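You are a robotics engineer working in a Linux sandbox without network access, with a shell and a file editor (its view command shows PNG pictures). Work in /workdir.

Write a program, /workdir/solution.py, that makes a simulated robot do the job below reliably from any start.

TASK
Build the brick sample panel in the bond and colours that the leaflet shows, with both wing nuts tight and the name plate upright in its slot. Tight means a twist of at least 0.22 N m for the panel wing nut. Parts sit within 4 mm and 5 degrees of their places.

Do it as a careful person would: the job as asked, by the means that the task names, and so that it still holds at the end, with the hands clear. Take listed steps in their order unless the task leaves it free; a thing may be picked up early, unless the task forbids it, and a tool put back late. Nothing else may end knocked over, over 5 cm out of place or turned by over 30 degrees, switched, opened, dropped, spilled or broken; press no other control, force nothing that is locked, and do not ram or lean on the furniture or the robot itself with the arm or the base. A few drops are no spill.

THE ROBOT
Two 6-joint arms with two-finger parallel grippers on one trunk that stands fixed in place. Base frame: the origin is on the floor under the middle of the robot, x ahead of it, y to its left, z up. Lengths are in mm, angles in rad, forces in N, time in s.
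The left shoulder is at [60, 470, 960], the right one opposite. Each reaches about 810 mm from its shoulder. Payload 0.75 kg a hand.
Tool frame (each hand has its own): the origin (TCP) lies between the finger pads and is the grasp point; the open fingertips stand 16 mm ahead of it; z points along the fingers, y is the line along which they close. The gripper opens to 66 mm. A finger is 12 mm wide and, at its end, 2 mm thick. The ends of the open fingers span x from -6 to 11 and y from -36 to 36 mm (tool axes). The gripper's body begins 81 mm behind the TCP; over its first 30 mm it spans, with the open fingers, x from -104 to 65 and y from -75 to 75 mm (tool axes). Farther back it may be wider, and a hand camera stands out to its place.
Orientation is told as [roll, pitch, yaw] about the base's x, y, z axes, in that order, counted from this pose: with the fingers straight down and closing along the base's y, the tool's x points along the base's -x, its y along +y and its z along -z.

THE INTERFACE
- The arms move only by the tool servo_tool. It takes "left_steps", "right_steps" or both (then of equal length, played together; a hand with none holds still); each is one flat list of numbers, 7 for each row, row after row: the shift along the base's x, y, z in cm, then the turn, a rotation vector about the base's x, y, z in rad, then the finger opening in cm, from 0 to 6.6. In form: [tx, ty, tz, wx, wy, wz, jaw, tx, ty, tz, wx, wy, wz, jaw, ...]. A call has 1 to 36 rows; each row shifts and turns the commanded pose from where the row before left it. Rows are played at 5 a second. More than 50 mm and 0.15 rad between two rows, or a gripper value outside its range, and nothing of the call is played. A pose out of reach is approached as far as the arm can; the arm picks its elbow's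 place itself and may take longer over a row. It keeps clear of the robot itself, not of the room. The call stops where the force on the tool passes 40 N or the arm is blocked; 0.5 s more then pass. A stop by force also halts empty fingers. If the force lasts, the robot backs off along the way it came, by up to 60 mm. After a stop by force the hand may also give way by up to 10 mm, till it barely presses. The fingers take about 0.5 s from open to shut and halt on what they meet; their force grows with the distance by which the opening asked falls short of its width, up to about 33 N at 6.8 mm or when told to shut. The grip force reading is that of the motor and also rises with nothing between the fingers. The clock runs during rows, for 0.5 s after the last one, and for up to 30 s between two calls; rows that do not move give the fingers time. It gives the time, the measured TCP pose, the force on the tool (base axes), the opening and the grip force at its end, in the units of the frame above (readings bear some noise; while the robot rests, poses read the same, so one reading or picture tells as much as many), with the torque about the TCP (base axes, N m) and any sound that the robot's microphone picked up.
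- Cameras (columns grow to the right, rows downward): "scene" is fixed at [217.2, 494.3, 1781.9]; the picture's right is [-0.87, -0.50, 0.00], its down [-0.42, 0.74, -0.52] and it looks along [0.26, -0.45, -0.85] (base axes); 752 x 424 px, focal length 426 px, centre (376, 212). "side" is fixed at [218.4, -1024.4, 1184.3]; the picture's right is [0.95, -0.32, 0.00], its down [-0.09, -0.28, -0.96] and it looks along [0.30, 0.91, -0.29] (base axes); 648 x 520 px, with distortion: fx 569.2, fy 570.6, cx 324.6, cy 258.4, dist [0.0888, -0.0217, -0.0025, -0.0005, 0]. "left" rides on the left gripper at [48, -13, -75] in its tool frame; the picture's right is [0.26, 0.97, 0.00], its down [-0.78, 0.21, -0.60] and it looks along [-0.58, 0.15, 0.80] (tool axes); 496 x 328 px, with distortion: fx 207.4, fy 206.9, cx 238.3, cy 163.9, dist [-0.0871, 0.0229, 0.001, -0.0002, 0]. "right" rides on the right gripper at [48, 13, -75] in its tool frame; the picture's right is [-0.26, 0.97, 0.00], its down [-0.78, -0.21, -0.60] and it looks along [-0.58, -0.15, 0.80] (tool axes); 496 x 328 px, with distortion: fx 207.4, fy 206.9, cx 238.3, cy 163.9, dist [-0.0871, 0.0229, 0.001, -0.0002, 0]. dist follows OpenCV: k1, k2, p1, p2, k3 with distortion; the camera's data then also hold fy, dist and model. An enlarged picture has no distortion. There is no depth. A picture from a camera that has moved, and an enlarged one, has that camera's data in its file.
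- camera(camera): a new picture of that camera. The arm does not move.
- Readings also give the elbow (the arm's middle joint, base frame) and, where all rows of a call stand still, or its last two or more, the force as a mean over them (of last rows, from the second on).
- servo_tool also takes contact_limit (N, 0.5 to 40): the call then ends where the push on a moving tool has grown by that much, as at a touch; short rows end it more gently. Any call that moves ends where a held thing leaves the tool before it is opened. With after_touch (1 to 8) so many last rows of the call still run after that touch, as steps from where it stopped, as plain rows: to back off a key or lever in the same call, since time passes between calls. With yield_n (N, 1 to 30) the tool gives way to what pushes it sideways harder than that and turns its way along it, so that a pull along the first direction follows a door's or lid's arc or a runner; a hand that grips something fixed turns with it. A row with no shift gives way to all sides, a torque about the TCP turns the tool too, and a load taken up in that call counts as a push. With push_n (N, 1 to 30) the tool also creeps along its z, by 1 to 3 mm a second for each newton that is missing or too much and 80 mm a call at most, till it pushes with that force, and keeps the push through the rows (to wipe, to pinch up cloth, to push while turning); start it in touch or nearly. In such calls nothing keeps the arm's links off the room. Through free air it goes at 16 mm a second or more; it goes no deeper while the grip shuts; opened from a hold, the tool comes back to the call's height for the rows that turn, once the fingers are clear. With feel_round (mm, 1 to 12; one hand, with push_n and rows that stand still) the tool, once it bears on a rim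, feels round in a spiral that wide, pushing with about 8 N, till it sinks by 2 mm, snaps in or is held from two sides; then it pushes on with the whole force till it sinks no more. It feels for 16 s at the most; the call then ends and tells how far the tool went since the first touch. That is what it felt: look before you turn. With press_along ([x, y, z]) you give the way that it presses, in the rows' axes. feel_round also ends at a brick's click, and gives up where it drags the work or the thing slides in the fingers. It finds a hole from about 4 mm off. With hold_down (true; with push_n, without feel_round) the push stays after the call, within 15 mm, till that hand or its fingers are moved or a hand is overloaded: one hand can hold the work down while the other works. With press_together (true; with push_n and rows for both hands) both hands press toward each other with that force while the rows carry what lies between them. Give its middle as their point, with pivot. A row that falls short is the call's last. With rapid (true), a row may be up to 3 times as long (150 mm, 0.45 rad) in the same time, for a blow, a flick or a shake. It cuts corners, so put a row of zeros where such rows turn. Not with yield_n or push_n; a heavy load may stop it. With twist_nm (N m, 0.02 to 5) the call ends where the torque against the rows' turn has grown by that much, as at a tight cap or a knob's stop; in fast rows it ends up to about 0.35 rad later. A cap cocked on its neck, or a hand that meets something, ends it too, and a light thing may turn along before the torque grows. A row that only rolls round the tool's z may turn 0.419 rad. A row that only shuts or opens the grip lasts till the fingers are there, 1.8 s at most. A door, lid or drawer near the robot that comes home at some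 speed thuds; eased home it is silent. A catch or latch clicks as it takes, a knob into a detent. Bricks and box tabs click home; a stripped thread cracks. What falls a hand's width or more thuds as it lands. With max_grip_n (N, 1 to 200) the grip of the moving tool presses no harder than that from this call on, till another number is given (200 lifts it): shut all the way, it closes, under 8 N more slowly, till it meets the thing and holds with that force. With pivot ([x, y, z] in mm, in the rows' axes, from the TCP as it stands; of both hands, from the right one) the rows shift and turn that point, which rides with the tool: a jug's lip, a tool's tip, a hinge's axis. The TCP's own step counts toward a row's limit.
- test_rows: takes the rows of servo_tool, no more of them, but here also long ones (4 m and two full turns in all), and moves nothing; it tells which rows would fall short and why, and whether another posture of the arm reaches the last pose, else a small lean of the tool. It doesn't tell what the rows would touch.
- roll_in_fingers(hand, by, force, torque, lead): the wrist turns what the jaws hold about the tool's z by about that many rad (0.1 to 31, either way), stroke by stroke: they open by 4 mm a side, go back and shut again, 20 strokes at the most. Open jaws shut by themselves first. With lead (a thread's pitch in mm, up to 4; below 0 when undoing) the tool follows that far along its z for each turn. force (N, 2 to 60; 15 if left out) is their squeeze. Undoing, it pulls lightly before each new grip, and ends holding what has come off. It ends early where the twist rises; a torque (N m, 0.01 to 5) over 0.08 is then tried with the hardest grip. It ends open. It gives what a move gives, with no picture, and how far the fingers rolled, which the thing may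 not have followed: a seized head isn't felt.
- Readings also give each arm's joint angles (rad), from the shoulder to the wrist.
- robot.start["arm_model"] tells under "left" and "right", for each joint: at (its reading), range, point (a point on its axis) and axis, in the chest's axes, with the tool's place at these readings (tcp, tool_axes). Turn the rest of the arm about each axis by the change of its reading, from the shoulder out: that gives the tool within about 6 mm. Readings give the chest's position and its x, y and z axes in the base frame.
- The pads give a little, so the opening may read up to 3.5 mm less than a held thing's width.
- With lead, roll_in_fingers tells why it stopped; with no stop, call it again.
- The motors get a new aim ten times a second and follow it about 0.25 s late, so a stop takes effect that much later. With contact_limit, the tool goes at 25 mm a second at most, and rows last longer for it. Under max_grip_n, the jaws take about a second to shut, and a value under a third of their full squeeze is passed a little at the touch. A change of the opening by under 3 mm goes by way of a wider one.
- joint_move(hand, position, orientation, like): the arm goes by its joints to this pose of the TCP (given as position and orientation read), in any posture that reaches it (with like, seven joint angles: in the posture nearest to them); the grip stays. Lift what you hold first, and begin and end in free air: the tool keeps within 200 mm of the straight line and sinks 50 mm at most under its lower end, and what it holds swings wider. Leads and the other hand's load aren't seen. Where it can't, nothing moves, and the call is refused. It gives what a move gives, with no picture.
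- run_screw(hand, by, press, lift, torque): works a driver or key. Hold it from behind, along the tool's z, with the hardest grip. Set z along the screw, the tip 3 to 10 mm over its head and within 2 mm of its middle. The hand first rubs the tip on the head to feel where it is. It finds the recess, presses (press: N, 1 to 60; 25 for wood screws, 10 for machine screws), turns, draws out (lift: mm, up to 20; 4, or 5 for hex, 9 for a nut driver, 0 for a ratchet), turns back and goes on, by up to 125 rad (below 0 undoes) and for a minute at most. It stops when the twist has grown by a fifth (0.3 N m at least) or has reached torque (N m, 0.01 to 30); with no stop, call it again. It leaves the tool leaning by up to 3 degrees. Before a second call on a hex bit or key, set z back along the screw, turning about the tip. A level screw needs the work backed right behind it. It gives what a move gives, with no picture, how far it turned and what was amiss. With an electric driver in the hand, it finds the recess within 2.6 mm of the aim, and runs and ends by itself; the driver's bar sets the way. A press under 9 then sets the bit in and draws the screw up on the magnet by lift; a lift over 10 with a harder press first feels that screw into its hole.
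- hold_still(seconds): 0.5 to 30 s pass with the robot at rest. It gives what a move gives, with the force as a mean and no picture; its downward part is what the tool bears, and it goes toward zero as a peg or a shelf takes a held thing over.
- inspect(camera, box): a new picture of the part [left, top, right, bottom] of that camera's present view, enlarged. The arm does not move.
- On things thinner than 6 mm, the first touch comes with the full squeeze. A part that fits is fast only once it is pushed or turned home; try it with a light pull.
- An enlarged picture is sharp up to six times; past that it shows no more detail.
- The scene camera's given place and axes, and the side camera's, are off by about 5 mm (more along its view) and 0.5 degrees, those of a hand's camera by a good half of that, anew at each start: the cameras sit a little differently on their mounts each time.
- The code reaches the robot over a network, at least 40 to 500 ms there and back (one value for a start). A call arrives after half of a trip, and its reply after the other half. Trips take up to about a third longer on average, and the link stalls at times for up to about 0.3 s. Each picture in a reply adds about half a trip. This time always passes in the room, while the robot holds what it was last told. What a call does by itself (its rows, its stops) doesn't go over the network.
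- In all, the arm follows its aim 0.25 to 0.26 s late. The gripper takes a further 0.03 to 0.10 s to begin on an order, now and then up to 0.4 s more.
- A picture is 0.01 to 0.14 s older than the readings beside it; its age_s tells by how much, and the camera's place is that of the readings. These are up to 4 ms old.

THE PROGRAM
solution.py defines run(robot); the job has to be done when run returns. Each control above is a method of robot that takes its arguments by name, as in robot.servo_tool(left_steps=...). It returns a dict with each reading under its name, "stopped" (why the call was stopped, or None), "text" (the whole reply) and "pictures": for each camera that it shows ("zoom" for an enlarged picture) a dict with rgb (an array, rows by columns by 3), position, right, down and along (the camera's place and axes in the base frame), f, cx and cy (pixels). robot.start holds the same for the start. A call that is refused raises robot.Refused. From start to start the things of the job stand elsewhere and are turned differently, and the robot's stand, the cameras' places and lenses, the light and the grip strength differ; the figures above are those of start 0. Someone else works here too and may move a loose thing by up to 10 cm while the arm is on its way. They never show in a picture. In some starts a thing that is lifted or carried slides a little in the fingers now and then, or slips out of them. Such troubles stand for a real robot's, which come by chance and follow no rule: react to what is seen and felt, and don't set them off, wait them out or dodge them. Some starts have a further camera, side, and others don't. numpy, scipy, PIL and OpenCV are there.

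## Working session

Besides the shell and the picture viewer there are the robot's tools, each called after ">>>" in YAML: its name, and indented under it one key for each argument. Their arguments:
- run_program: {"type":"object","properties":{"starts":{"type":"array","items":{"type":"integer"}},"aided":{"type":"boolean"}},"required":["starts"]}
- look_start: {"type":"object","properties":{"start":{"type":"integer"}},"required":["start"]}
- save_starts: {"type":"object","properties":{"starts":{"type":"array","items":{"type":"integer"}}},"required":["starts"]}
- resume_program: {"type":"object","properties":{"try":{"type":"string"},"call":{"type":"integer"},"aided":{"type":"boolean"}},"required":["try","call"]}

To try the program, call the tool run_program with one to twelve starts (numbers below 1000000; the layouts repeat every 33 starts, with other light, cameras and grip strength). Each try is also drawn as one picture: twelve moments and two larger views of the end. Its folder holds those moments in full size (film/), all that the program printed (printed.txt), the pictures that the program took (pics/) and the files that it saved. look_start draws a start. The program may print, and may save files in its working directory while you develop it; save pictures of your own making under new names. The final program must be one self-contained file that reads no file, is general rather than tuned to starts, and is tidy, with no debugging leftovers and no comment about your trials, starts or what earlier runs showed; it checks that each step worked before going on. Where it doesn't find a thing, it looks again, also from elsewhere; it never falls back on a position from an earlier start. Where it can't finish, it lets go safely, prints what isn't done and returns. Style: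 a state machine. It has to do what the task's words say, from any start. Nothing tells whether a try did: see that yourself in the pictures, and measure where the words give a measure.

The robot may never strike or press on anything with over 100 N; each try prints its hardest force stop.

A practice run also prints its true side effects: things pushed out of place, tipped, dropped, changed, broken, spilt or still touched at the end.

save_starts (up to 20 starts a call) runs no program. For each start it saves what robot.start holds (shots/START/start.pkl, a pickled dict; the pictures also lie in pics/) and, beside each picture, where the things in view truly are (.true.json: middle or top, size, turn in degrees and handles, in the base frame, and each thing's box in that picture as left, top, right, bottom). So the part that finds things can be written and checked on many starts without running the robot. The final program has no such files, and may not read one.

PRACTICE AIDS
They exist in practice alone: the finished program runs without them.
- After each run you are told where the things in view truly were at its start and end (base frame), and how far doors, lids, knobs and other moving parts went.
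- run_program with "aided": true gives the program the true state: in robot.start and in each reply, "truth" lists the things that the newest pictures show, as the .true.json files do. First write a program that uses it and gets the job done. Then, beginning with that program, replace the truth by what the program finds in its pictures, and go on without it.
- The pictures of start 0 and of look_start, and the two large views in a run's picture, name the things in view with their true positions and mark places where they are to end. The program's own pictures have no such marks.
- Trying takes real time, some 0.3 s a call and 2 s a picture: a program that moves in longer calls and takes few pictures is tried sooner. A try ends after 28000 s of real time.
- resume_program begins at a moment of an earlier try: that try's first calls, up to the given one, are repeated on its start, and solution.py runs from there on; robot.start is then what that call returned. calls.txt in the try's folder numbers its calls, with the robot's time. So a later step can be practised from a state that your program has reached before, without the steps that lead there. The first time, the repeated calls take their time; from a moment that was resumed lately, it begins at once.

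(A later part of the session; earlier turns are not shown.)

```bash
cd /workdir; ./lg " look " 1 200
```

```text
/workdir/runs/046_start34
#2 4s pick plate left [689.9 275.1 744.9] z [0.2 -0.5 -0.9] skew 10.0
#4 8s located plate [6.2]
#4 8s confirm 0.62 yellow
#4 8s seen plate est [687.8 275.4 767.9] yaw 0.1 tilt 2.8 | true [690 275 768] 0.0 0
#12 19s miss [3.0 1.4 5.2]
#13 20s shut left [686.8 324.4 797.8] q [0.04 1.14 0.66 0.67 1.15 1.39] F [-0.4 1.3 1.0] M [0.03 0.08 0.06] gap 3.9 27.9
#14 22s out left [682.2 323.4 815.6] q [0.04 1.08 0.72 0.67 1.15 1.39] F [7.7 -1.0 -2.4] M [-0.03 -0.12 0.10] gap 2.9 28.3
#21 33s shown plate est [444.7 -3.8 872.9] yaw 0.2 tilt 14.7 | true [444 -5 873] 0.0 15
#27 43s miss [1.0 -0.9 1.3]
#29 44s shut right [439.0 -40.5 898.4] q [0.83 0.55 1.38 0.06 0.78 2.32] F [-3.4 -4.7 0.3] M [0.13 -0.07 -0.01] gap 2.7 27.5
#33 47s taken plate est [445.7 -3.5 876.1] yaw 0.7 tilt 15.2 | true [445 -4 875] 0.0 15
#33 47s lean 28.0
#37 56s hover plate est [616.9 -58.6 807.9] yaw 1.0 tilt 28.5 | true [616 -59 807] 1.0 29
#41 62s corner [-2.6 -6.5 6.5 106.2 -1.1 5.3]
#41 62s  right [598.8 -95.5 798.0] q [0.58 0.91 1.15 0.27 0.47 1.82] F [6.0 2.3 -0.1] M [0.02 -0.15 0.00] gap 2.7 28.0
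#42 62s snap 19 left 
#43 65s slid [-2.9 -6.8 -0.3 99.5 -0.6 5.9]
#43 65s  right [598.6 -102.3 798.6] q [0.56 0.90 1.17 0.29 0.47 1.79] F [6.5 4.9 0.8] M [-0.09 0.00 0.06] gap 2.7 28.2
#44 67s level [-2.1 -2.4 -1.1 98.9 -0.4 -0.5]
#44 67s  right [599.6 -99.7 798.1] q [0.59 0.92 1.12 0.09 0.52 2.00] F [-4.3 -2.8 4.1] M [0.06 -0.13 0.01] gap 2.7 28.3
#46 67s seen [-2.4 -3.0 -0.8 99.2 -0.4 -0.6]
#46 67s  plate est [609.6 -61.6 778.2] yaw 0.3 tilt 28.7 | true [610 -62 777] 1.0 29
#49 70s hover plate est [610.4 -59.7 799.1] yaw 2.0 tilt 28.2 | true [610 -60 798] 2.0 28
#55 79s corner [-0.7 -4.0 6.3 106.0 -1.8 5.1]
#55 79s  right [600.7 -95.6 797.0] q [0.58 0.92 1.14 0.27 0.47 1.83] F [9.7 4.7 0.1] M [-0.02 0.01 0.03] gap 2.7 27.7
#56 79s snap 26 left 
#57 81s slid [-1.7 -5.2 -0.7 99.0 -1.4 5.4]
#57 81s  right [599.5 -102.7 797.3] q [0.57 0.90 1.18 0.29 0.45 1.80] F [8.5 5.9 0.3] M [0.00 -0.03 0.09] gap 2.7 28.3
#58 83s level [-2.1 -2.0 -0.2 99.8 -0.7 -0.7]
#58 83s  right [599.7 -98.6 797.4] q [0.60 0.92 1.11 0.08 0.52 2.02] F [-4.7 -3.1 4.5] M [0.12 -0.12 -0.03] gap 2.7 27.8
#60 83s seen [-1.9 -2.2 -0.4 99.6 -0.4 -0.8]
#60 83s  plate est [610.1 -61.0 778.1] yaw 0.1 tilt 28.8 | true [610 -61 777] 0.0 29
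#63 86s hover plate est [608.9 -59.4 795.7] yaw 1.7 tilt 28.1 | true [609 -60 795] 2.0 28
#69 95s corner [-0.3 -3.9 6.1 105.8 0.5 7.2]
#69 95s  right [600.7 -95.5 799.2] q [0.58 0.92 1.14 0.27 0.47 1.83] F [8.2 4.3 -0.5] M [-0.03 0.00 0.06] gap 2.7 28.1
#70 95s snap 33 left 
#71 98s slid [-2.3 -6.1 -0.3 99.4 1.3 8.3]
#71 98s  right [598.5 -102.1 800.1] q [0.57 0.90 1.18 0.29 0.46 1.79] F [7.5 4.8 0.7] M [0.01 0.00 0.05] gap 2.7 27.7
#72 100s level [0.2 0.5 0.2 100.2 0.9 1.7]
#72 100s  right [601.4 -98.2 799.0] q [0.59 0.92 1.12 0.08 0.51 2.01] F [-2.8 -1.3 2.0] M [0.12 -0.23 -0.04] gap 2.7 28.1
#74 100s seen [-1.4 -1.5 -0.7 99.3 -1.1 -1.1]
#74 100s  plate est [610.4 -61.3 777.4] yaw 0.0 tilt 29.0 | true [611 -61 776] 0.0 29
#76 103s snap 36 left 
#77 106s miss [-1.9 0.7 -1.0]
#78 106s snap 37 left 
#81 108s stood plate est [621.9 -60.5 768.2] yaw 0.3 tilt 1.6 | true [623 -61 768] 0.0 0
#81 108s rel [0.6 -0.8 0.3] [0.5 1.7 0.3] 0.63
#81 108s ok True
#81 108s pick nut left [618.1 383.4 740.0] z [0.3 0.0 -1.0] skew 0.0
#83 113s located nut [5.9]
#83 113s confirm 0.59 yellow
#83 113s seen nut est [617.6 383.5 751.4] yaw -1.3 tilt 0.0
#88 120s miss [-0.6 -0.7 -1.2]
#89 122s shut left [620.4 381.9 766.3] q [0.13 0.84 1.29 0.06 0.76 0.15] F [-2.8 -0.4 0.6] M [-0.05 -0.05 0.00] gap 39.1 28.2
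#93 127s to put nut est [485.7 57.9 777.4] yaw 0.2 tilt 0.8
#98 135s put nut est [485.5 61.4 751.5] yaw -0.1 tilt 0.0
#98 135s pick nut left [485.5 61.4 740.0] z [0.7 0.0 -0.7] skew 0.0
#100 138s located nut [6.2]
#100 138s confirm 0.62 yellow
#100 138s seen nut est [484.7 61.8 751.5] yaw -0.1 tilt 0.0
#105 145s miss [0.8 0.6 -0.9]
#106 147s shut left [482.6 61.2 765.7] q [0.93 0.89 1.43 -1.16 0.72 1.93] F [-1.2 1.0 2.1] M [0.03 0.03 0.09] gap 39.0 28.1
#107 149s swing 15.0
#111 157s nut [0.2 2.3 19.1] 0.78 0.36
#111 157s  nut est [669.2 150.8 1049.2] yaw -12.7 tilt 0.8
#116 162s nut [-0.5 -0.4 3.3] 0.26 0.36
#116 162s  nut est [668.7 148.1 1033.4] yaw -12.2 tilt 0.3
#119 165s nut [-0.3 -0.0 -2.3] 0.51 0.36
#119 165s  nut est [668.7 148.6 1027.9] yaw -11.9 tilt 0.5
#124 170s nut [-1.0 -0.7 6.3] 0.71 0.35
#124 170s  nut est [668.0 148.0 1036.4] yaw -11.8 tilt 0.7
#129 176s nut [-0.1 0.1 -2.5] 0.78 0.35
#129 176s  nut est [668.9 148.7 1027.6] yaw -11.6 tilt 0.8
#130 179s turned left [669.2 150.2 1037.4] q [0.37 0.76 0.69 0.43 0.93 -0.46] F [-12.8 6.2 -0.8] M [0.01 -0.21 0.05] gap 39.0 27.9
#134 182s nut [0.3 0.5 -5.5] 0.56 0.4
#134 182s  nut est [669.4 149.2 1024.6] yaw -42.6 tilt 0.6
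#142 201s shut at -15 left [672.6 147.1 1034.0] q [0.34 0.65 1.33 -0.74 -0.49 0.75] F [-5.9 1.7 1.1] M [0.07 0.10 -0.01] gap 36.0 28.0
#143 203s end at -44 None left [672.1 146.1 1034.8] q [0.20 0.91 0.83 -1.43 -1.01 1.40] F [-5.1 1.3 0.5] M [-0.15 0.00 0.11] gap 36.0 27.8
#145 204s located nut [3.0]
#145 204s height 7.8 lag -0.11 0.3
#145 204s  nut est [669.7 148.5 1023.9] yaw -72.3 tilt 0.0
#147 212s shut at 45 left [672.2 148.5 1035.0] q [0.69 0.91 0.84 1.63 -1.01 -1.41] F [-4.5 3.8 1.3] M [-0.03 0.02 -0.15] gap 11.7 28.1
#148 217s end at -45 None left [670.6 145.5 1033.1] q [0.20 0.92 0.83 -1.43 -1.02 1.40] F [-7.2 0.5 -0.6] M [-0.08 0.10 0.12] gap 11.6 27.9
#150 219s located nut [3.3]
#150 219s height 7.34 lag -0.55 0.33
#150 219s  nut est [669.7 148.5 1023.4] yaw -163.3 tilt 0.0
#152 226s shut at 44 left [673.0 149.2 1036.3] q [0.69 0.90 0.85 1.63 -1.00 -1.41] F [-2.7 2.3 0.6] M [-0.05 0.10 -0.15] gap 35.7 27.7
#153 232s end at -45 None left [670.4 145.2 1033.5] q [0.20 0.91 0.84 -1.42 -1.01 1.39] F [1.3 -3.5 1.6] M [0.00 0.01 0.14] gap 35.7 27.9
#155 233s located nut [3.0]
#155 233s height 6.94 lag 0.15 0.3
#155 233s  nut est [669.7 148.5 1023.0] yaw 107.7 tilt 0.0
#157 240s shut at 45 left [670.1 148.6 1035.0] q [0.69 0.90 0.86 1.62 -1.01 -1.39] F [-5.4 4.1 -0.6] M [-0.03 0.06 -0.06] gap 12.2 27.8
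#158 246s end at -45 None left [670.9 147.1 1033.4] q [0.19 0.91 0.84 -1.42 -1.01 1.39] F [-2.1 -0.7 0.0] M [-0.13 0.06 0.14] gap 11.5 27.4
#160 248s located nut [3.8]
#160 248s height 6.5 lag -10.76 0.38
#160 248s  nut est [669.8 148.5 1022.6] yaw 6.9 tilt 0.0
```

```bash
cd /workdir; ls; wc -l src/*.py; cat solution.py; cat dev.py; cat lib.py
```

```text
__pycache__
dev.py
f1.txt
fork.py
fr.py
kp.py
lg
lib.py
mont.py
off.py
old
pics
rec.py
runs
shots
show.py
sol_panel.py
solution.py
src
start0
t1.py
t10.py
t2.py
t3.py
t4.py
t5.py
t6.py
t7.py
t8.py
t9.py
v
    20 src/00_head.py
    70 src/10_geometry.py
   147 src/20_shapes.py
   138 src/30_vision.py
    53 src/35_search.py
   132 src/40_world.py
   240 src/50_hand.py
    48 src/60_moves.py
    81 src/62_survey.py
   143 src/65_handling.py
    19 src/68_step.py
   115 src/70_slips.py
    56 src/72_rails.py
    71 src/74_plate.py
    82 src/76_nuts.py
    73 src/80_job.py
  1488 total
import sys; sys.path.insert(0,'/workdir')
from dev import *
def run(robot): session(robot,test)
def test(robot):
    w,L,R=begin(robot); w.add('nut',place(619,384,740),lying(3,3))
    least=PlateStep.least_lean; PlateStep.least_lean=lambda s,g:max(28*DEG,least(s,g))
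    w.things=[t for t in w.things if t.kind!='rail' or t.pose[0,3]<560]+[t for t in w.things if t.kind=='rail' and t.pose[0,3]>=560]
    try:
        st=PlateStep(w); st.fetch(); st.fit(); dbg.say('ok',st.check())
    except Trouble:
        dbg.say(traceback.format_exc()[-600:]); return
    lib.MOST_STROKES=4
    st=NutStep(w,'left'); st.fetch(); st.fit()
import lib,pickle,time,glob,json,os,traceback
from lib import *
np.set_printoptions(precision=2,suppress=True,linewidth=220)
def f1(a,n=1): return '['+' '.join(f'{v:.{n}f}' for v in np.ravel(a))+']'
class Log:
    def __init__(s,n=0,pics=True): s.f=open('log.txt','w'); s.n=n; s.k=0; s.rec=[]; s.truth=None; s.t=0; s.pics=pics; s.t0=time.time(); s.pic=None; s.w=None
    def say(s,*a): print(f'#{s.n} {s.t:.0f}s',*[f1(x) if isinstance(x,np.ndarray) else round(x,2) if isinstance(x,float) else x for x in a],file=s.f,flush=True)
    def called(s,w,c,a,r):
        s.n+=1; s.t=r.get('time',s.t); s.w=w
        if r.get('truth'): s.truth=r['truth']
        for p in r.get('pictures',{}).values(): s.pic=p
        extra=[l for l in r['text'].split('\n') if not l.startswith(('time','left_','right_','chest','pictures','truth','left joints','right joints','taken','stops so')) and 'an f, cx' not in l]
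        if extra: s.say('TEXT',str(extra)[:260])
    def keep(s,w,name,view,tag=''):
        d=dict(view=view.__dict__|{'rgb':view.rgb.astype(np.uint8)},cam=name,tag=tag,eye=w.cameras[name].pose,scene=[(b.kind,b.pose) for b in w.bodies()],truth=s.truth,
            r={a:b for a,b in w.readings.items() if a not in('pictures','text','arm_model','truth')},n=s.n,load={h:w.hands[h].load for h in SIDE})
        pickle.dump(d,open(f'shot{s.k:03d}.pkl','wb')); s.k+=1; return s.k-1
    def learnt(s,w,name,view,start,quality,n,size):
        k=s.keep(w,name,view); now=w.mean; B=[w.hands[h] for h in SIDE if h==name]+[t for t in w.things if t.parent in w.hands.values()]
        after=[b.pose for b in B]; w.mean=start; before=[b.pose for b in B]; w.mean=now
        s.say('look',k,name,f'q{quality:.2f} n{n} x{size:.1f}',*[f"{getattr(b,'kind','hand')}{f1(difference(a,c)[:3])}{f1(difference(a,c)[3:]/DEG)}"+(f' m{b.match:.2f}' if getattr(b,'match',None) is not None else '') for b,a,c in zip(B,before,after)])
    def played(s,h,start,qs,direction,touch,why):
        s.rec.append(dict(h=h.name,start=start,goal=qs[-1],q=h.q,aim=h.aim,d=direction,touch=touch,why=why,load=h.load,n=len(qs),F=h.reading('force'),M=h.reading('wrist_torque'),lag=h.lag.copy()))
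    def snap(s,w,name,at=None,span=None,tag=''): s.say('snap',s.keep(w,name,w.picture(name,None if at is None else np.array(at,float),span),tag),name,tag)
    def state(s,h,tag=''): s.say(tag,h.name,h.pose[:3,3],'q',f1(h.q,2),'F',f1(h.reading('force')),'M',f1(h.reading('wrist_torque'),2),'gap',h.gap,h.reading('gripper_force'))
    def true(s,thing,tag=''):
        c=apply(thing.pose,(thing.shape.low+thing.shape.high)/2); name={'full':'brick slip','half':'half brick slip','rail':'joint rail','plate':'name plate','nut':'panel wing nut'}[thing.kind.split()[0]]
        t=min([t for t in s.truth or [] if t['name']==name],key=lambda t:norm(t['centre']-c),default=None)
        s.say(tag,thing.kind,'est',c,f'yaw {yaw_of(thing.pose)/DEG:.1f} tilt {tilt_of(thing.pose)/DEG:.1f}',*(('| true',f1(t['centre'],0),wrap(t['yaw']+90,180),t['tilt']) if t and norm(t['centre']-c)<120 else ()))
    def mark(s,obj,tag=''):
        w=getattr(obj,'world',obj); keep=w.robot,w.readings; w.robot=None; w.readings={a:b for a,b in w.readings.items() if a!='pictures'}
        pickle.dump(obj,open(f'state{s.n:04d}.pkl','wb')); w.robot,w.readings=keep; s.say('MARK',tag,f'real {time.time()-s.t0:.0f}s')
    def rated(s,*a): pass
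    def trouble(s,job): s.say('TROUBLE',traceback.format_exc()[-700:]); s.snap(job.world,'scene',tag='trouble')
    def close(s): pickle.dump(s.rec,open('rec.pkl','wb'))
def restore(robot,run,n):
    obj=pickle.load(open(glob.glob(f'/workdir/runs/{run}*/state{n:04d}.pkl')[0],'rb')); w=getattr(obj,'world',obj); w.robot=robot
    if 'left_position' in robot.start: w.readings=robot.start
    dbg.to.n=n; return obj
def session(robot,f):
    dbg.to=Log(); dbg.to.truth=robot.start.get('truth')
    try: f(robot)
    except Exception: dbg.say(traceback.format_exc()[-900:]); dbg.to.w and dbg.mark(dbg.to.w,'crash')
    finally: dbg.close()
def populate(w,truth,doubt=1.0):
    pl=[t for t in truth if t['name']=='name plate'][0]['centre']; B=place(pl[0]-20,pl[1]-335,740)
    w.base=w.add('base',B,lying(0.3,0.03)); w.table.parent,w.table.offset=w.base,np.eye(4); w.add('leaflet',place(35,-290,0),lying(15,2),w.base); rank={}
    for t in sorted(truth,key=lambda t:t['centre'][0]):
        T=place(*t['centre'][:2],740,wrap(np.radians(t['yaw']+90),np.pi)); left=t['centre'][1]>0; d=lying(0.4*doubt,0.35*doubt)
        if t['name']=='brick slip':
            k=rank[left]=rank.get(left,-1)+1; w.add('full '+(['buff','brown','brown'],['brown','red','brown'])[left][k],T,d)
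        if t['name']=='half brick slip': w.add('half '+('red' if left else 'buff'),T,d)
        if t['name']=='joint rail': w.add('rail',T,d)
        if t['name']=='name plate': w.add('plate',frame(p=HOLDER_FLOOR*EZ),doubt_of((0.4,0.7,0.2),(0.1,2,0.4)),w.add('holder',T,d))
        if t['name']=='panel wing nut': w.add('nut',T,d)
def begin(robot):
    w=World(robot); populate(w,robot.start['truth'])
    for h in w.hands.values(): w.learn(h.name,w.lenses[h.name],h.fingers)
    for n in w.lenses: w.learn(n,w.lenses[n])
    for h in w.hands.values(): h.take_over()
    return w,w.hands['left'],w.hands['right']
def last(k=-1): return sorted(glob.glob('/workdir/runs/*'))[k]
def rundir(run): return last() if run=='-' else glob.glob(f'/workdir/runs/{run}*')[0]
def load(run,i):
    d=pickle.load(open(f'{rundir(run)}/shot{i:03d}.pkl','rb')); v=View.__new__(View); v.__dict__.update(d['view']); v.rgb=v.rgb.astype(np.float32); d['view']=v; return d
def draw(view,eye,scene,scale=1.5,edges=True,gain=1,black=False):
    im=cv2.resize(np.clip(view.rgb[:,:,::-1]*gain,0,255).astype(np.uint8),None,fx=scale,fy=scale,interpolation=cv2.INTER_CUBIC if scale>1 else cv2.INTER_AREA)
    if edges:
        p=Pieces(view,eye,scene,range(len(scene)))
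        if len(p):
            for n,h,k in zip(p.middle,p.half,matches(*p.steps(4,3))):
                a,b=[tuple((((view.pixel(n+s*h*0.6)+0.5)*scale-0.5)*16).astype(int)) for s in (-1,1)]
                cv2.line(im,a,b,(0,255,0) if k>0.25 else (255,0,255),1,cv2.LINE_AA,4)
    if black:
        px=np.mgrid[2:view.size[0]:6,2:view.size[1]:6].reshape(2,-1).T; k=cast(scene,eye[:3,3],view.rays(eye,px))[1]
        for kind,col in (('black',(0,128,255)),('paper',(255,128,0))):
            for q in px[k==PAINT[kind]]: cv2.circle(im,tuple((q*scale).astype(int)),1,col,-1)
    return im
class Fake:
    """offline robot that only has a start"""
    def __init__(s,n): s.start=pickle.load(open(f'/workdir/shots/{n}/start.pkl','rb')); s.truth=[]; seen=set(); [ (s.truth.append(t),seen.add(str(t['centre']))) for f in sorted(glob.glob(f'/workdir/shots/{n}/pics/*.true.json')) for t in json.load(open(f))['things'] if str(t['centre']) not in seen]

def offline(quiet=False):
    """no robot: the joints go where they are told, and what is believed is true"""
    class Off(Log):
        def __init__(s): s.n=0; s.t=0; s.truth=None; s.rec=[]; s.w=None; s.looks=0
        def say(s,*a):
            if not quiet: print(f'{s.t:.0f}s',*[f1(x) if isinstance(x,np.ndarray) else round(x,2) if isinstance(x,float) else x for x in a])
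        def mark(s,*a): pass
        def snap(s,*a,**k): pass
        def true(s,*a): pass
        def state(s,*a): pass
        def trouble(s,job): print(traceback.format_exc()[-700:])
        def close(s): pass
    dbg.to=Off()
    def send(h,aims,jaws,**o):
        r=h.world.readings=dict(h.world.readings); dbg.to.t+=0.7+0.2*len(h.rows(aims,jaws)); r['time']+=1; h.aim,h.jaw=aims[-1],jaws[-1]; gap=h.jaw; dbg.to.w=h.world
        for t in h.world.things:
            if t.kind.split()[0] in MASS:
                T=inverse(t.pose)@h.pose; line=apply(T,FINGERTIP-4*EZ+np.arange(-35,35,0.25)[:,None]*EY)
                inside=((line>t.shape.low)&(line<t.shape.high)).all(1)
                if inside[90:190].any(): gap=max(gap,inside.sum()/4,20 if t.kind[:4]=='half' else 0)
        r[h.name+'_finger_gap']=gap
    def play(h,qs,jaw=None,touch=False,**o):
        aims=list(qs); h.aim=h.q; h.world.readings=dict(h.world.readings); h.world.readings[h.name+'_joint angles']=np.insert(qs[-1],2,0)
        return send(h,aims,np.broadcast_to(h.jaw if jaw is None else jaw,len(qs)))
    def learn(w,*a,**k):
        dbg.to.looks+=1
        for t in w.things: t.match=0.7
        return 0.7
    def locate(w,thing,poses,doubt,views): thing.match=0.7
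    lib.hue_of=lambda *a:None
    World.locate=locate
    Hand.come_to_rest=lambda h:None
    Hand.send,Hand.play,Hand.take_over,World.learn,World.picture=send,play,lambda h:None,learn,lambda *a,**k:None
def fake_world(n):
    r=Fake(n); w=World(r); populate(w,r.truth); return w,w.hands['left'],w.hands['right']

def ld(run,i):
    d=pickle.load(open(f'/workdir/runs/{run}/shot{i:03d}.pkl','rb')); v=View.__new__(View); v.__dict__.update(d['view']); v.rgb=v.rgb.astype(np.float32); d['view']=v; return d
"""development loader: all parts of src in one namespace, with the logging hooks"""
import glob as _g
class _Quiet:
    def __getattr__(self,k): return lambda *a,**k: None
class _Dbg:
    to=_Quiet()
    def __getattr__(self,k): return getattr(self.to,k)
dbg=_Dbg()
for _f in sorted(_g.glob('/workdir/src/*.py')): exec(compile(open(_f).read(),_f,'exec'),globals())
```

```bash
cd /workdir; cat src/74_plate.py src/76_nuts.py src/80_job.py
```

```text
# The name plate. The panel leaves no room for an upright hand, so the plate goes into the mouth of its slot
# leaning and with one corner first; the near finger then stands it up, and it drops in.
PLATE_DIP,FORK=4*DEG,14.
def plate_grips(hand,tilts,along,depth):
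    return [top_grip(PLATE_HEIGHT,depth,-hand.side*tilt*DEG,-hand.side*camera_side,along*hand.side) for tilt in tilts for camera_side in (1,-1)]
def pick_from_holder(hand,plate):
    """Takes the plate with the least lean that reaches it, and draws it out along that lean."""
    for lean,upright in itertools.product(np.array([0,5,10,12,14,17])*DEG,plate_grips(hand,(30,25,35),36,10)):
        grip=turned(upright,ry(-lean),(PLATE_HEIGHT-6)*EZ); T=plate.pose@grip
        if hand.room_at([T,back(T,30),back(T,60),shifted(T,20*EZ)],jaw_for(plate,grip),[plate],0.3)>2:
            return pick(hand,plate,grip,[plate.pose[:3,:3]@[-(14+z)*np.tan(lean),0,z] for z in (2,18)])
    raise Trouble('the name plate cannot be reached')

class PlateStep(Step):
    """The hand on the holder's side passes the plate to the other one, which reaches the slot better."""
    def __init__(self,world):
        super().__init__(world,'plate','the name plate'); self.lean=self.grip=None
    def seat(self): return self.world.base.pose@place(SLOT_X,0,FOOT_THICK)
    def leaning(self,lean,x,y,z,dip=0.):
        """The plate's pose when its near lower corner on the right is at x, y, z from the right end of the slot's mouth."""
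        return self.seat()@frame(ry(-lean)@rx(dip),(x,y-SLOT_LENGTH/2,z+SLOT_TOP-FOOT_THICK))@frame(p=(PLATE_THICK/2,PLATE_LENGTH/2,0))
    def at(self,x,y,z,dip): return self.leaning(self.lean,x,y,z,dip)@inverse(self.part.local)
    def corners(self):
        """The x, y and z of both near lower corners, in the same measure."""
        ends=[[-PLATE_THICK/2,y,0] for y in (-PLATE_LENGTH/2,PLATE_LENGTH/2)]
        return (apply(inverse(self.seat())@self.part.pose,ends)-[0,-SLOT_LENGTH/2,SLOT_TOP-FOOT_THICK]).T
    def least_lean(self,grip):
        for lean in np.arange(14,37,2)*DEG:
            poses=[self.leaning(lean,*at)@grip for at in ((2,6,25,PLATE_DIP),(2,6,-4,PLATE_DIP),(-4,-2,-6),(FORK/2-3+34*np.sin(lean),1,-5))]
            if self.hand.room_at(poses,FORK+4,[self.part])>3: return lean
        return np.inf
    def fetch(self):
        self.hand,self.part=self.world.hands['right'],self.stock()[0]; hand,giver,plate=self.hand,self.hand.other,self.part
        pick_from_holder(giver,plate); spot=frame(ry(-15*DEG),(450,0,850)); shown=room_needed(giver,[spot@inverse(plate.local)],True)
        def fits(grip): return all(room_between(own,balls)>4 for own in room_needed(hand,[spot@grip]) for balls in shown)
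        hand_over(giver,spot,min(plate_grips(hand,(20,15,25,30),28,13),key=lambda grip:self.least_lean(grip)+(not fits(grip))))
    def look(self):
        self.world.look(self.hand.other.name,apply(self.seat(),[0,0,30]),170); self.world.look(self.hand.name)
    def fit(self):
        hand=self.hand; self.lean=self.least_lean(inverse(self.part.local)); dbg.say('lean',self.lean/DEG)
        if self.lean==np.inf: raise Trouble('the name plate cannot be set in with this grip')
        middle=apply(self.seat(),[0,0,25]); points=middle+[[0,y,z] for y in (-50,0,50) for z in (0,40)]
        watch(hand.other,points,middle+[-130,130,110],room_needed(hand,[self.at(2,6,z,PLATE_DIP) for z in (0,60,120)]))
        hand.travel(self.at(2,6,25,PLATE_DIP))
        for _ in range(3):
            self.part.loosen(pad_doubt(inverse(self.part.local),2,1.5)); self.look(); dbg.true(self.part,'hover')
            hand.settle(self.at(2,6,6,PLATE_DIP),tolerance=1,tries=3); self.look()
            if self.land(): return self.stand_up()
            hand.move(self.at(0,3,15,PLATE_DIP),step=6,touch=True)
        raise Trouble('the name plate does not go into its slot')
    def land(self):
        """Draws the low corner into the slot and against its end, and then lets the other corner down."""
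        hand=self.hand
        hand.move(self.at(2,6,-3,PLATE_DIP),self.at(-4,6,-6,PLATE_DIP),step=3,touch=True); dbg.say('corner',self.corners()); dbg.state(hand); dbg.snap(self.world,hand.other.name,middle_of(self.part),150)
        hand.move(self.at(-4,-4,-6,PLATE_DIP),step=3,touch=True); dbg.say('slid',self.corners()); dbg.state(hand)
        hand.move(self.at(-4,-3,-7,-0.5*DEG),step=3,turn=0.02,touch=True); dbg.say('level',self.corners()); dbg.state(hand)
        self.part.loosen(pad_doubt(inverse(self.part.local),1,1.5)); self.look(); x,_,z=self.corners(); dbg.say('seen',self.corners()); dbg.true(self.part)
        return z.max()<-1 and x.min()>-5
    def fork(self,x,jaw):
        """The tool's pose with the tip of the near pad at x from the near face of the plate in its place."""
        corner=np.array([TIP_X0 if self.grip[2,0]>0 else TIP_X1,0,TIP_Z]); R=(self.leaning(self.lean,0,0,0)@self.grip)[:3,:3]
        return tool_with(R,corner-np.sign(self.grip[0,1])*jaw/2*EY,apply(self.seat(),[x-PLATE_THICK/2,apply(self.grip,corner)[1],PLATE_HEIGHT-9]))
    def stand_up(self):
        hand=self.hand; self.grip=inverse(self.part.local); here=hand.pose; ahead=shifted(here,3*here[:3,1]*np.sign(here[0,1]))
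        let_go(hand,self.seat(),doubt_of((1,1,2),(1.5,5,0.5)),self.world.base)
        hand.play([hand.joints_for(T) for T in (here,ahead,ahead)],[5,FORK,FORK],touch=True); dbg.snap(self.world,hand.other.name,middle_of(self.part),150)
        hand.move(self.fork(0,FORK),step=3,touch=True); dbg.say('miss',difference(self.fork(0,FORK),hand.pose)[:3]); dbg.snap(self.world,hand.other.name,middle_of(self.part),150)
        hand.move(back(hand.pose,35),step=12,touch=True)
    def check(self):
        self.look(); shift,turn=self.misfit(); dbg.true(self.part,'stood'); dbg.say('rel',shift,turn/DEG,self.part.match)
        return norm(shift)<3 and norm(turn)<3.5*DEG
# A wing nut. No wrist gets above the rods, so a level hand swings round the rod, a quarter turn at a time,
# with the wings in turn along its fingers and across them.
SWING_LEAN,SWING,SWING_JAW,PITCH,TWIST,MOST_STROKES=87*DEG,45*DEG,58.,1.25,0.4,40
def bend_wrist(hand,way,jaw):
    """Takes the wrist through its straight posture, in the free air near the hand's home."""
    if hand.wrist!=way:
        q=np.array([0.25,-0.25,2.05,0,0.3*hand.wrist,0]); hand.travel(hand.pose_at(q),jaw)
        hand.play(list(np.linspace(hand.q,hand.q*[1,1,1,1,-1,1],5)[1:]))
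    if hand.wrist!=way: raise Trouble(f'the {hand.name} wrist does not bend over')
def rod_foot(hand): return apply(hand.world.base.pose,[0,hand.side*ROD_Y,0])
def facing(hand):
    d=rod_foot(hand)-shoulder(hand.side); return np.arctan2(d[1],d[0])
def at_wings(hand,swing,height):
    """The level tool round a nut whose underside is at this height, with its pads above the rod's tip."""
    foot=rod_foot(hand)
    return tool_with(pointing(facing(hand)+swing,SWING_LEAN),[FINGERTIP[0],0,-2],np.r_[foot[:2],max(height+20,foot[2]+ROD_TOP+9)])
def nut_grips(leans): return [tool_with(pointing(azimuth,lean*DEG),FINGERTIP-7*EZ,17*EZ) for lean in leans for azimuth in (0,np.pi)]

class NutStep(Step):
    def __init__(self,world,name):
        super().__init__(world,'nut',f'the {name} wing nut'); self.hand=world.hands[name]; self.tight=False
    def seat(self): return self.world.base.pose@place(0,self.hand.side*ROD_Y,course_floor(len(COURSES)))
    def height(self): return self.part.pose[2,3]-self.seat()[2,3]
    def fetch(self):
        nearest=min(self.stock(),key=lambda nut:norm(nut.pose[:3,3]-shoulder(self.hand.side)))
        grips=[grip for grip in nut_grips((48,52,42,36,30)) if self.swing_in(grip)>0]
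        self.part=fetch(self.hand,[nearest],grips,lambda hand:nut_grips((30,15,45,0)))
    def on_rod(self,swing,z,grip=None):
        """The tool's pose when the nut in this grip, or the one that is held, is upright at z over the rod's tip."""
        tip=rod_foot(self.hand)+ROD_TOP*EZ; T=place(*tip+z*EZ)@(inverse(self.part.local) if grip is None else grip)
        return turned(T,rz(facing(self.hand)+swing-np.arctan2(T[1,2],T[0,2])),tip)
    def swing_in(self,grip):
        """How far to each side the hand can swing round the rod in this grip."""
        for swing in np.arange(30,5,-5)*DEG:
            poses=[self.on_rod(swing,z,grip) for z in (20,-8)]+[back(self.on_rod(-swing,-8,grip),distance) for distance in (0,45)]
            if self.hand.room_at(poses,54)>2: return swing
        return 0.
    def fit(self):
        self.start_on_rod(); self.run_down()
    def start_on_rod(self):
        world,hand,nut=self.world,self.hand,self.part; tip=rod_foot(hand)+ROD_TOP*EZ
        swing=self.swing_in(inverse(nut.local)); dbg.say('swing',swing/DEG)
        def look(): world.look(hand.other.name,tip,90); world.look(hand.name); dbg.say('nut',nut.pose[:3,3]-tip,tilt_of(nut.pose)/DEG,nut.match); dbg.true(nut)
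        watch(hand.other,[tip,tip+30*EZ],tip+[-130,-170*hand.side,50],room_needed(hand,[self.on_rod(k*swing,z) for k in (-1,1) for z in (0,60)]))
        hand.travel(self.on_rod(swing,20)); nut.loosen(pad_doubt(inverse(nut.local),2,5)); look()
        for _ in range(4):
            hand.settle(self.on_rod(swing,4),[nut.local[:3,3]],0.7,3); look(); hand.settle(self.on_rod(swing,3),[nut.local[:3,3]],0.7,2)
            hand.move(self.on_rod(swing,-9),step=3,touch=True); nut.loosen(pad_doubt(inverse(nut.local),1,3)); look()
            if nut.pose[2,3]<tip[2]-2.5 and norm(nut.pose[:2,3]-tip[:2])<2.5: break
        else: raise Trouble('the wing nut does not go on its rod')
        hand.move(self.on_rod(-swing,-9),touch=True); dbg.state(hand,'turned')
        let_go(hand,place(*tip-6*EZ,yaw_of(nut.pose)),doubt_of((0.3,0.3,1.5),(1,1,6)),world.base)
        hand.grip(54); hand.move(back(hand.pose,45),step=15,touch=True); look()
    def run_down(self):
        """Turns the nut till it has stalled in two strokes on end."""
        world,hand,nut=self.world,self.hand,self.part; swing,stalls=0.,0
        hand.other.travel(home(hand.other)); bend_wrist(hand,-1,SWING_JAW)
        hand.travel(back(at_wings(hand,0,nut.pose[2,3]+5),60),SWING_JAW); world.look(hand.name); hand.move(at_wings(hand,0,nut.pose[2,3]),step=20)
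        for _ in range(MOST_STROKES):
            swing,stalled=self.stroke(swing,stalls>0); stalls=stalls+1 if stalled else 0
            if stalls==2: break
        self.tight=stalls==2
        hand.move(back(hand.pose,60),step=20); bend_wrist(hand,1,SWING_JAW)
    def arc(self,start,end,lower=0.,turn=0.14):
        poses=[at_wings(self.hand,swing,self.part.pose[2,3]-lower) for swing in np.linspace(start,end,int(abs(end-start)/turn)+2)[1:]]
        return self.hand.path(poses,turn=1)
    def stroke(self,swing,slowly):
        """One stroke from the swing at which the open hand stands; gives the swing at its end and whether the nut stalled."""
        world,hand,nut=self.world,self.hand,self.part; square=wrap(yaw_of(nut.pose)-facing(hand)-25*DEG,np.pi/2)+25*DEG; start=min(square,SWING)
        hand.play(self.arc(swing,start)); hand.settle(at_wings(hand,start,nut.pose[2,3]),tolerance=2.5,tries=2)
        hand.grip(0); before=np.array(hand.reading('wrist_torque')); dbg.state(hand,f'shut at {start/DEG:.0f}')
        why=hand.play(self.arc(start,max(-SWING,start-0.5) if slowly else -SWING,1,0.04 if slowly else 0.13),touch=True,twist_nm=TWIST)
        swing=wrap(np.arctan2(*hand.pose[1::-1,2])-facing(hand)); dbg.state(hand,f'end at {swing/DEG:.0f} {why}')
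        hand.grip(SWING_JAW)
        turns=np.linspace(swing-square,0,int(abs(swing-square)/0.25)+2); pose=place(*rod_foot(hand)[:2],nut.pose[2,3],yaw_of(nut.pose))
        poses=[pose@place(0,0,turn*PITCH/2/np.pi,turn) for turn in turns]; doubt=doubt_of((0.2,0.2,0.5),(0.3,0.3,5))
        nut.put(poses[0],doubt/2,world.base); world.locate(nut,poses,doubt,{hand.name:world.picture(hand.name)})
        lag=wrap(yaw_of(nut.pose)-yaw_of(poses[0])); dbg.say('height',self.height(),'lag',lag/DEG,nut.match); dbg.true(nut)
        return swing,self.height()<2.5 and (bool(why) or lag>15*DEG)
    def check(self): return self.tight
    def passable(self): return self.tight
    def mend(self): self.run_down()
# The job as a state machine
def panel_steps(world):
    return [step for course,kinds in enumerate(COURSES) for step in [SlipStep(world,course,number) for number in range(len(kinds))]+[RailStep(world,course)]]

class Job:
    """Each state is a method that returns the next state. A trouble in any state leads to recover."""
    def __init__(self,robot):
        self.world=world=World(robot); self.troubles=0
        self.steps=panel_steps(world)+[PlateStep(world),NutStep(world,'right'),NutStep(world,'left')]; self.undone=[]
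    @property
    def step(self): return self.steps[0]
    def run(self):
        state=self.start
        while state is not None:
            try: dbg.say('STATE',state.__name__,self.steps and self.step.name); state=state()
            except (Trouble,self.world.robot.Refused) as trouble:
                print(f'Trouble: {trouble}'); dbg.trouble(self); state=self.after_trouble(state)
        for step in self.undone+self.steps: print(f'Not done: {step.name}')
    def after_trouble(self,state):
        if state in (self.give_up,self.finish): return self.finish if state==self.give_up else None
        self.troubles+=1; self.step.troubles+=1
        return self.recover if self.step.troubles<=4 and self.troubles<=12 else self.give_up
    def start(self):
        for hand in self.world.hands.values():
            self.world.learn(hand.name,self.world.lenses[hand.name],hand.fingers); hand.take_over()
        return self.survey
    def survey(self):
        survey(self.world)
        return self.choose
    def choose(self):
        if not self.steps: return self.finish
        part=self.step.part
        if part not in self.world.things: return self.fetch
        return self.check if part.parent is self.world.base else self.fit if part.parent is self.step.hand else self.fetch
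    def fetch(self):
        self.step.fetch()
        return self.fit
    def fit(self):
        self.step.fit()
        return self.check
    def check(self):
        if not self.step.check():
            if self.step.mends<2: return self.mend
            if not self.step.passable(): return self.give_up
        self.steps.pop(0); dbg.mark(self.world)
        return self.choose
    def mend(self):
        self.step.mends+=1; self.step.mend()
        return self.check
    def recover(self):
        """Keeps a part that is still held for fitting, for another try; else clears the hands and looks over the table."""
        for hand in self.world.hands.values(): drop_lost(hand)
        step=self.step
        if step.part is not None and step.part.parent in (step.hand,self.world.base) and step.part in self.world.things: return self.choose
        for hand in self.world.hands.values(): clear(hand)
        return self.survey
    def give_up(self):
        for hand in self.world.hands.values(): drop_lost(hand); clear(hand)
        return self.finish
    def finish(self):
        for hand in self.world.hands.values(): hand.travel(home(hand))
        return None

def drop_lost(hand):
    """Forgets a thing that has left the fingers."""
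    if has_lost(hand): hand.world.things.remove(hand.held); hand.load=0.
def clear(hand):
    """Leaves a hand empty, a little back from where it was and with its wrist bent the usual way."""
    if hand.held is not None: set_aside(hand,lambda spot:True)
    elif hand.jaw==0 and hand.gap>1.5: hand.grip(hand.gap+14)
    if hand.clearance()(hand.q)<10: hand.move(back(hand.pose,40),step=15,touch=True)
    bend_wrist(hand,1,None)
def run(robot): Job(robot).run()
```

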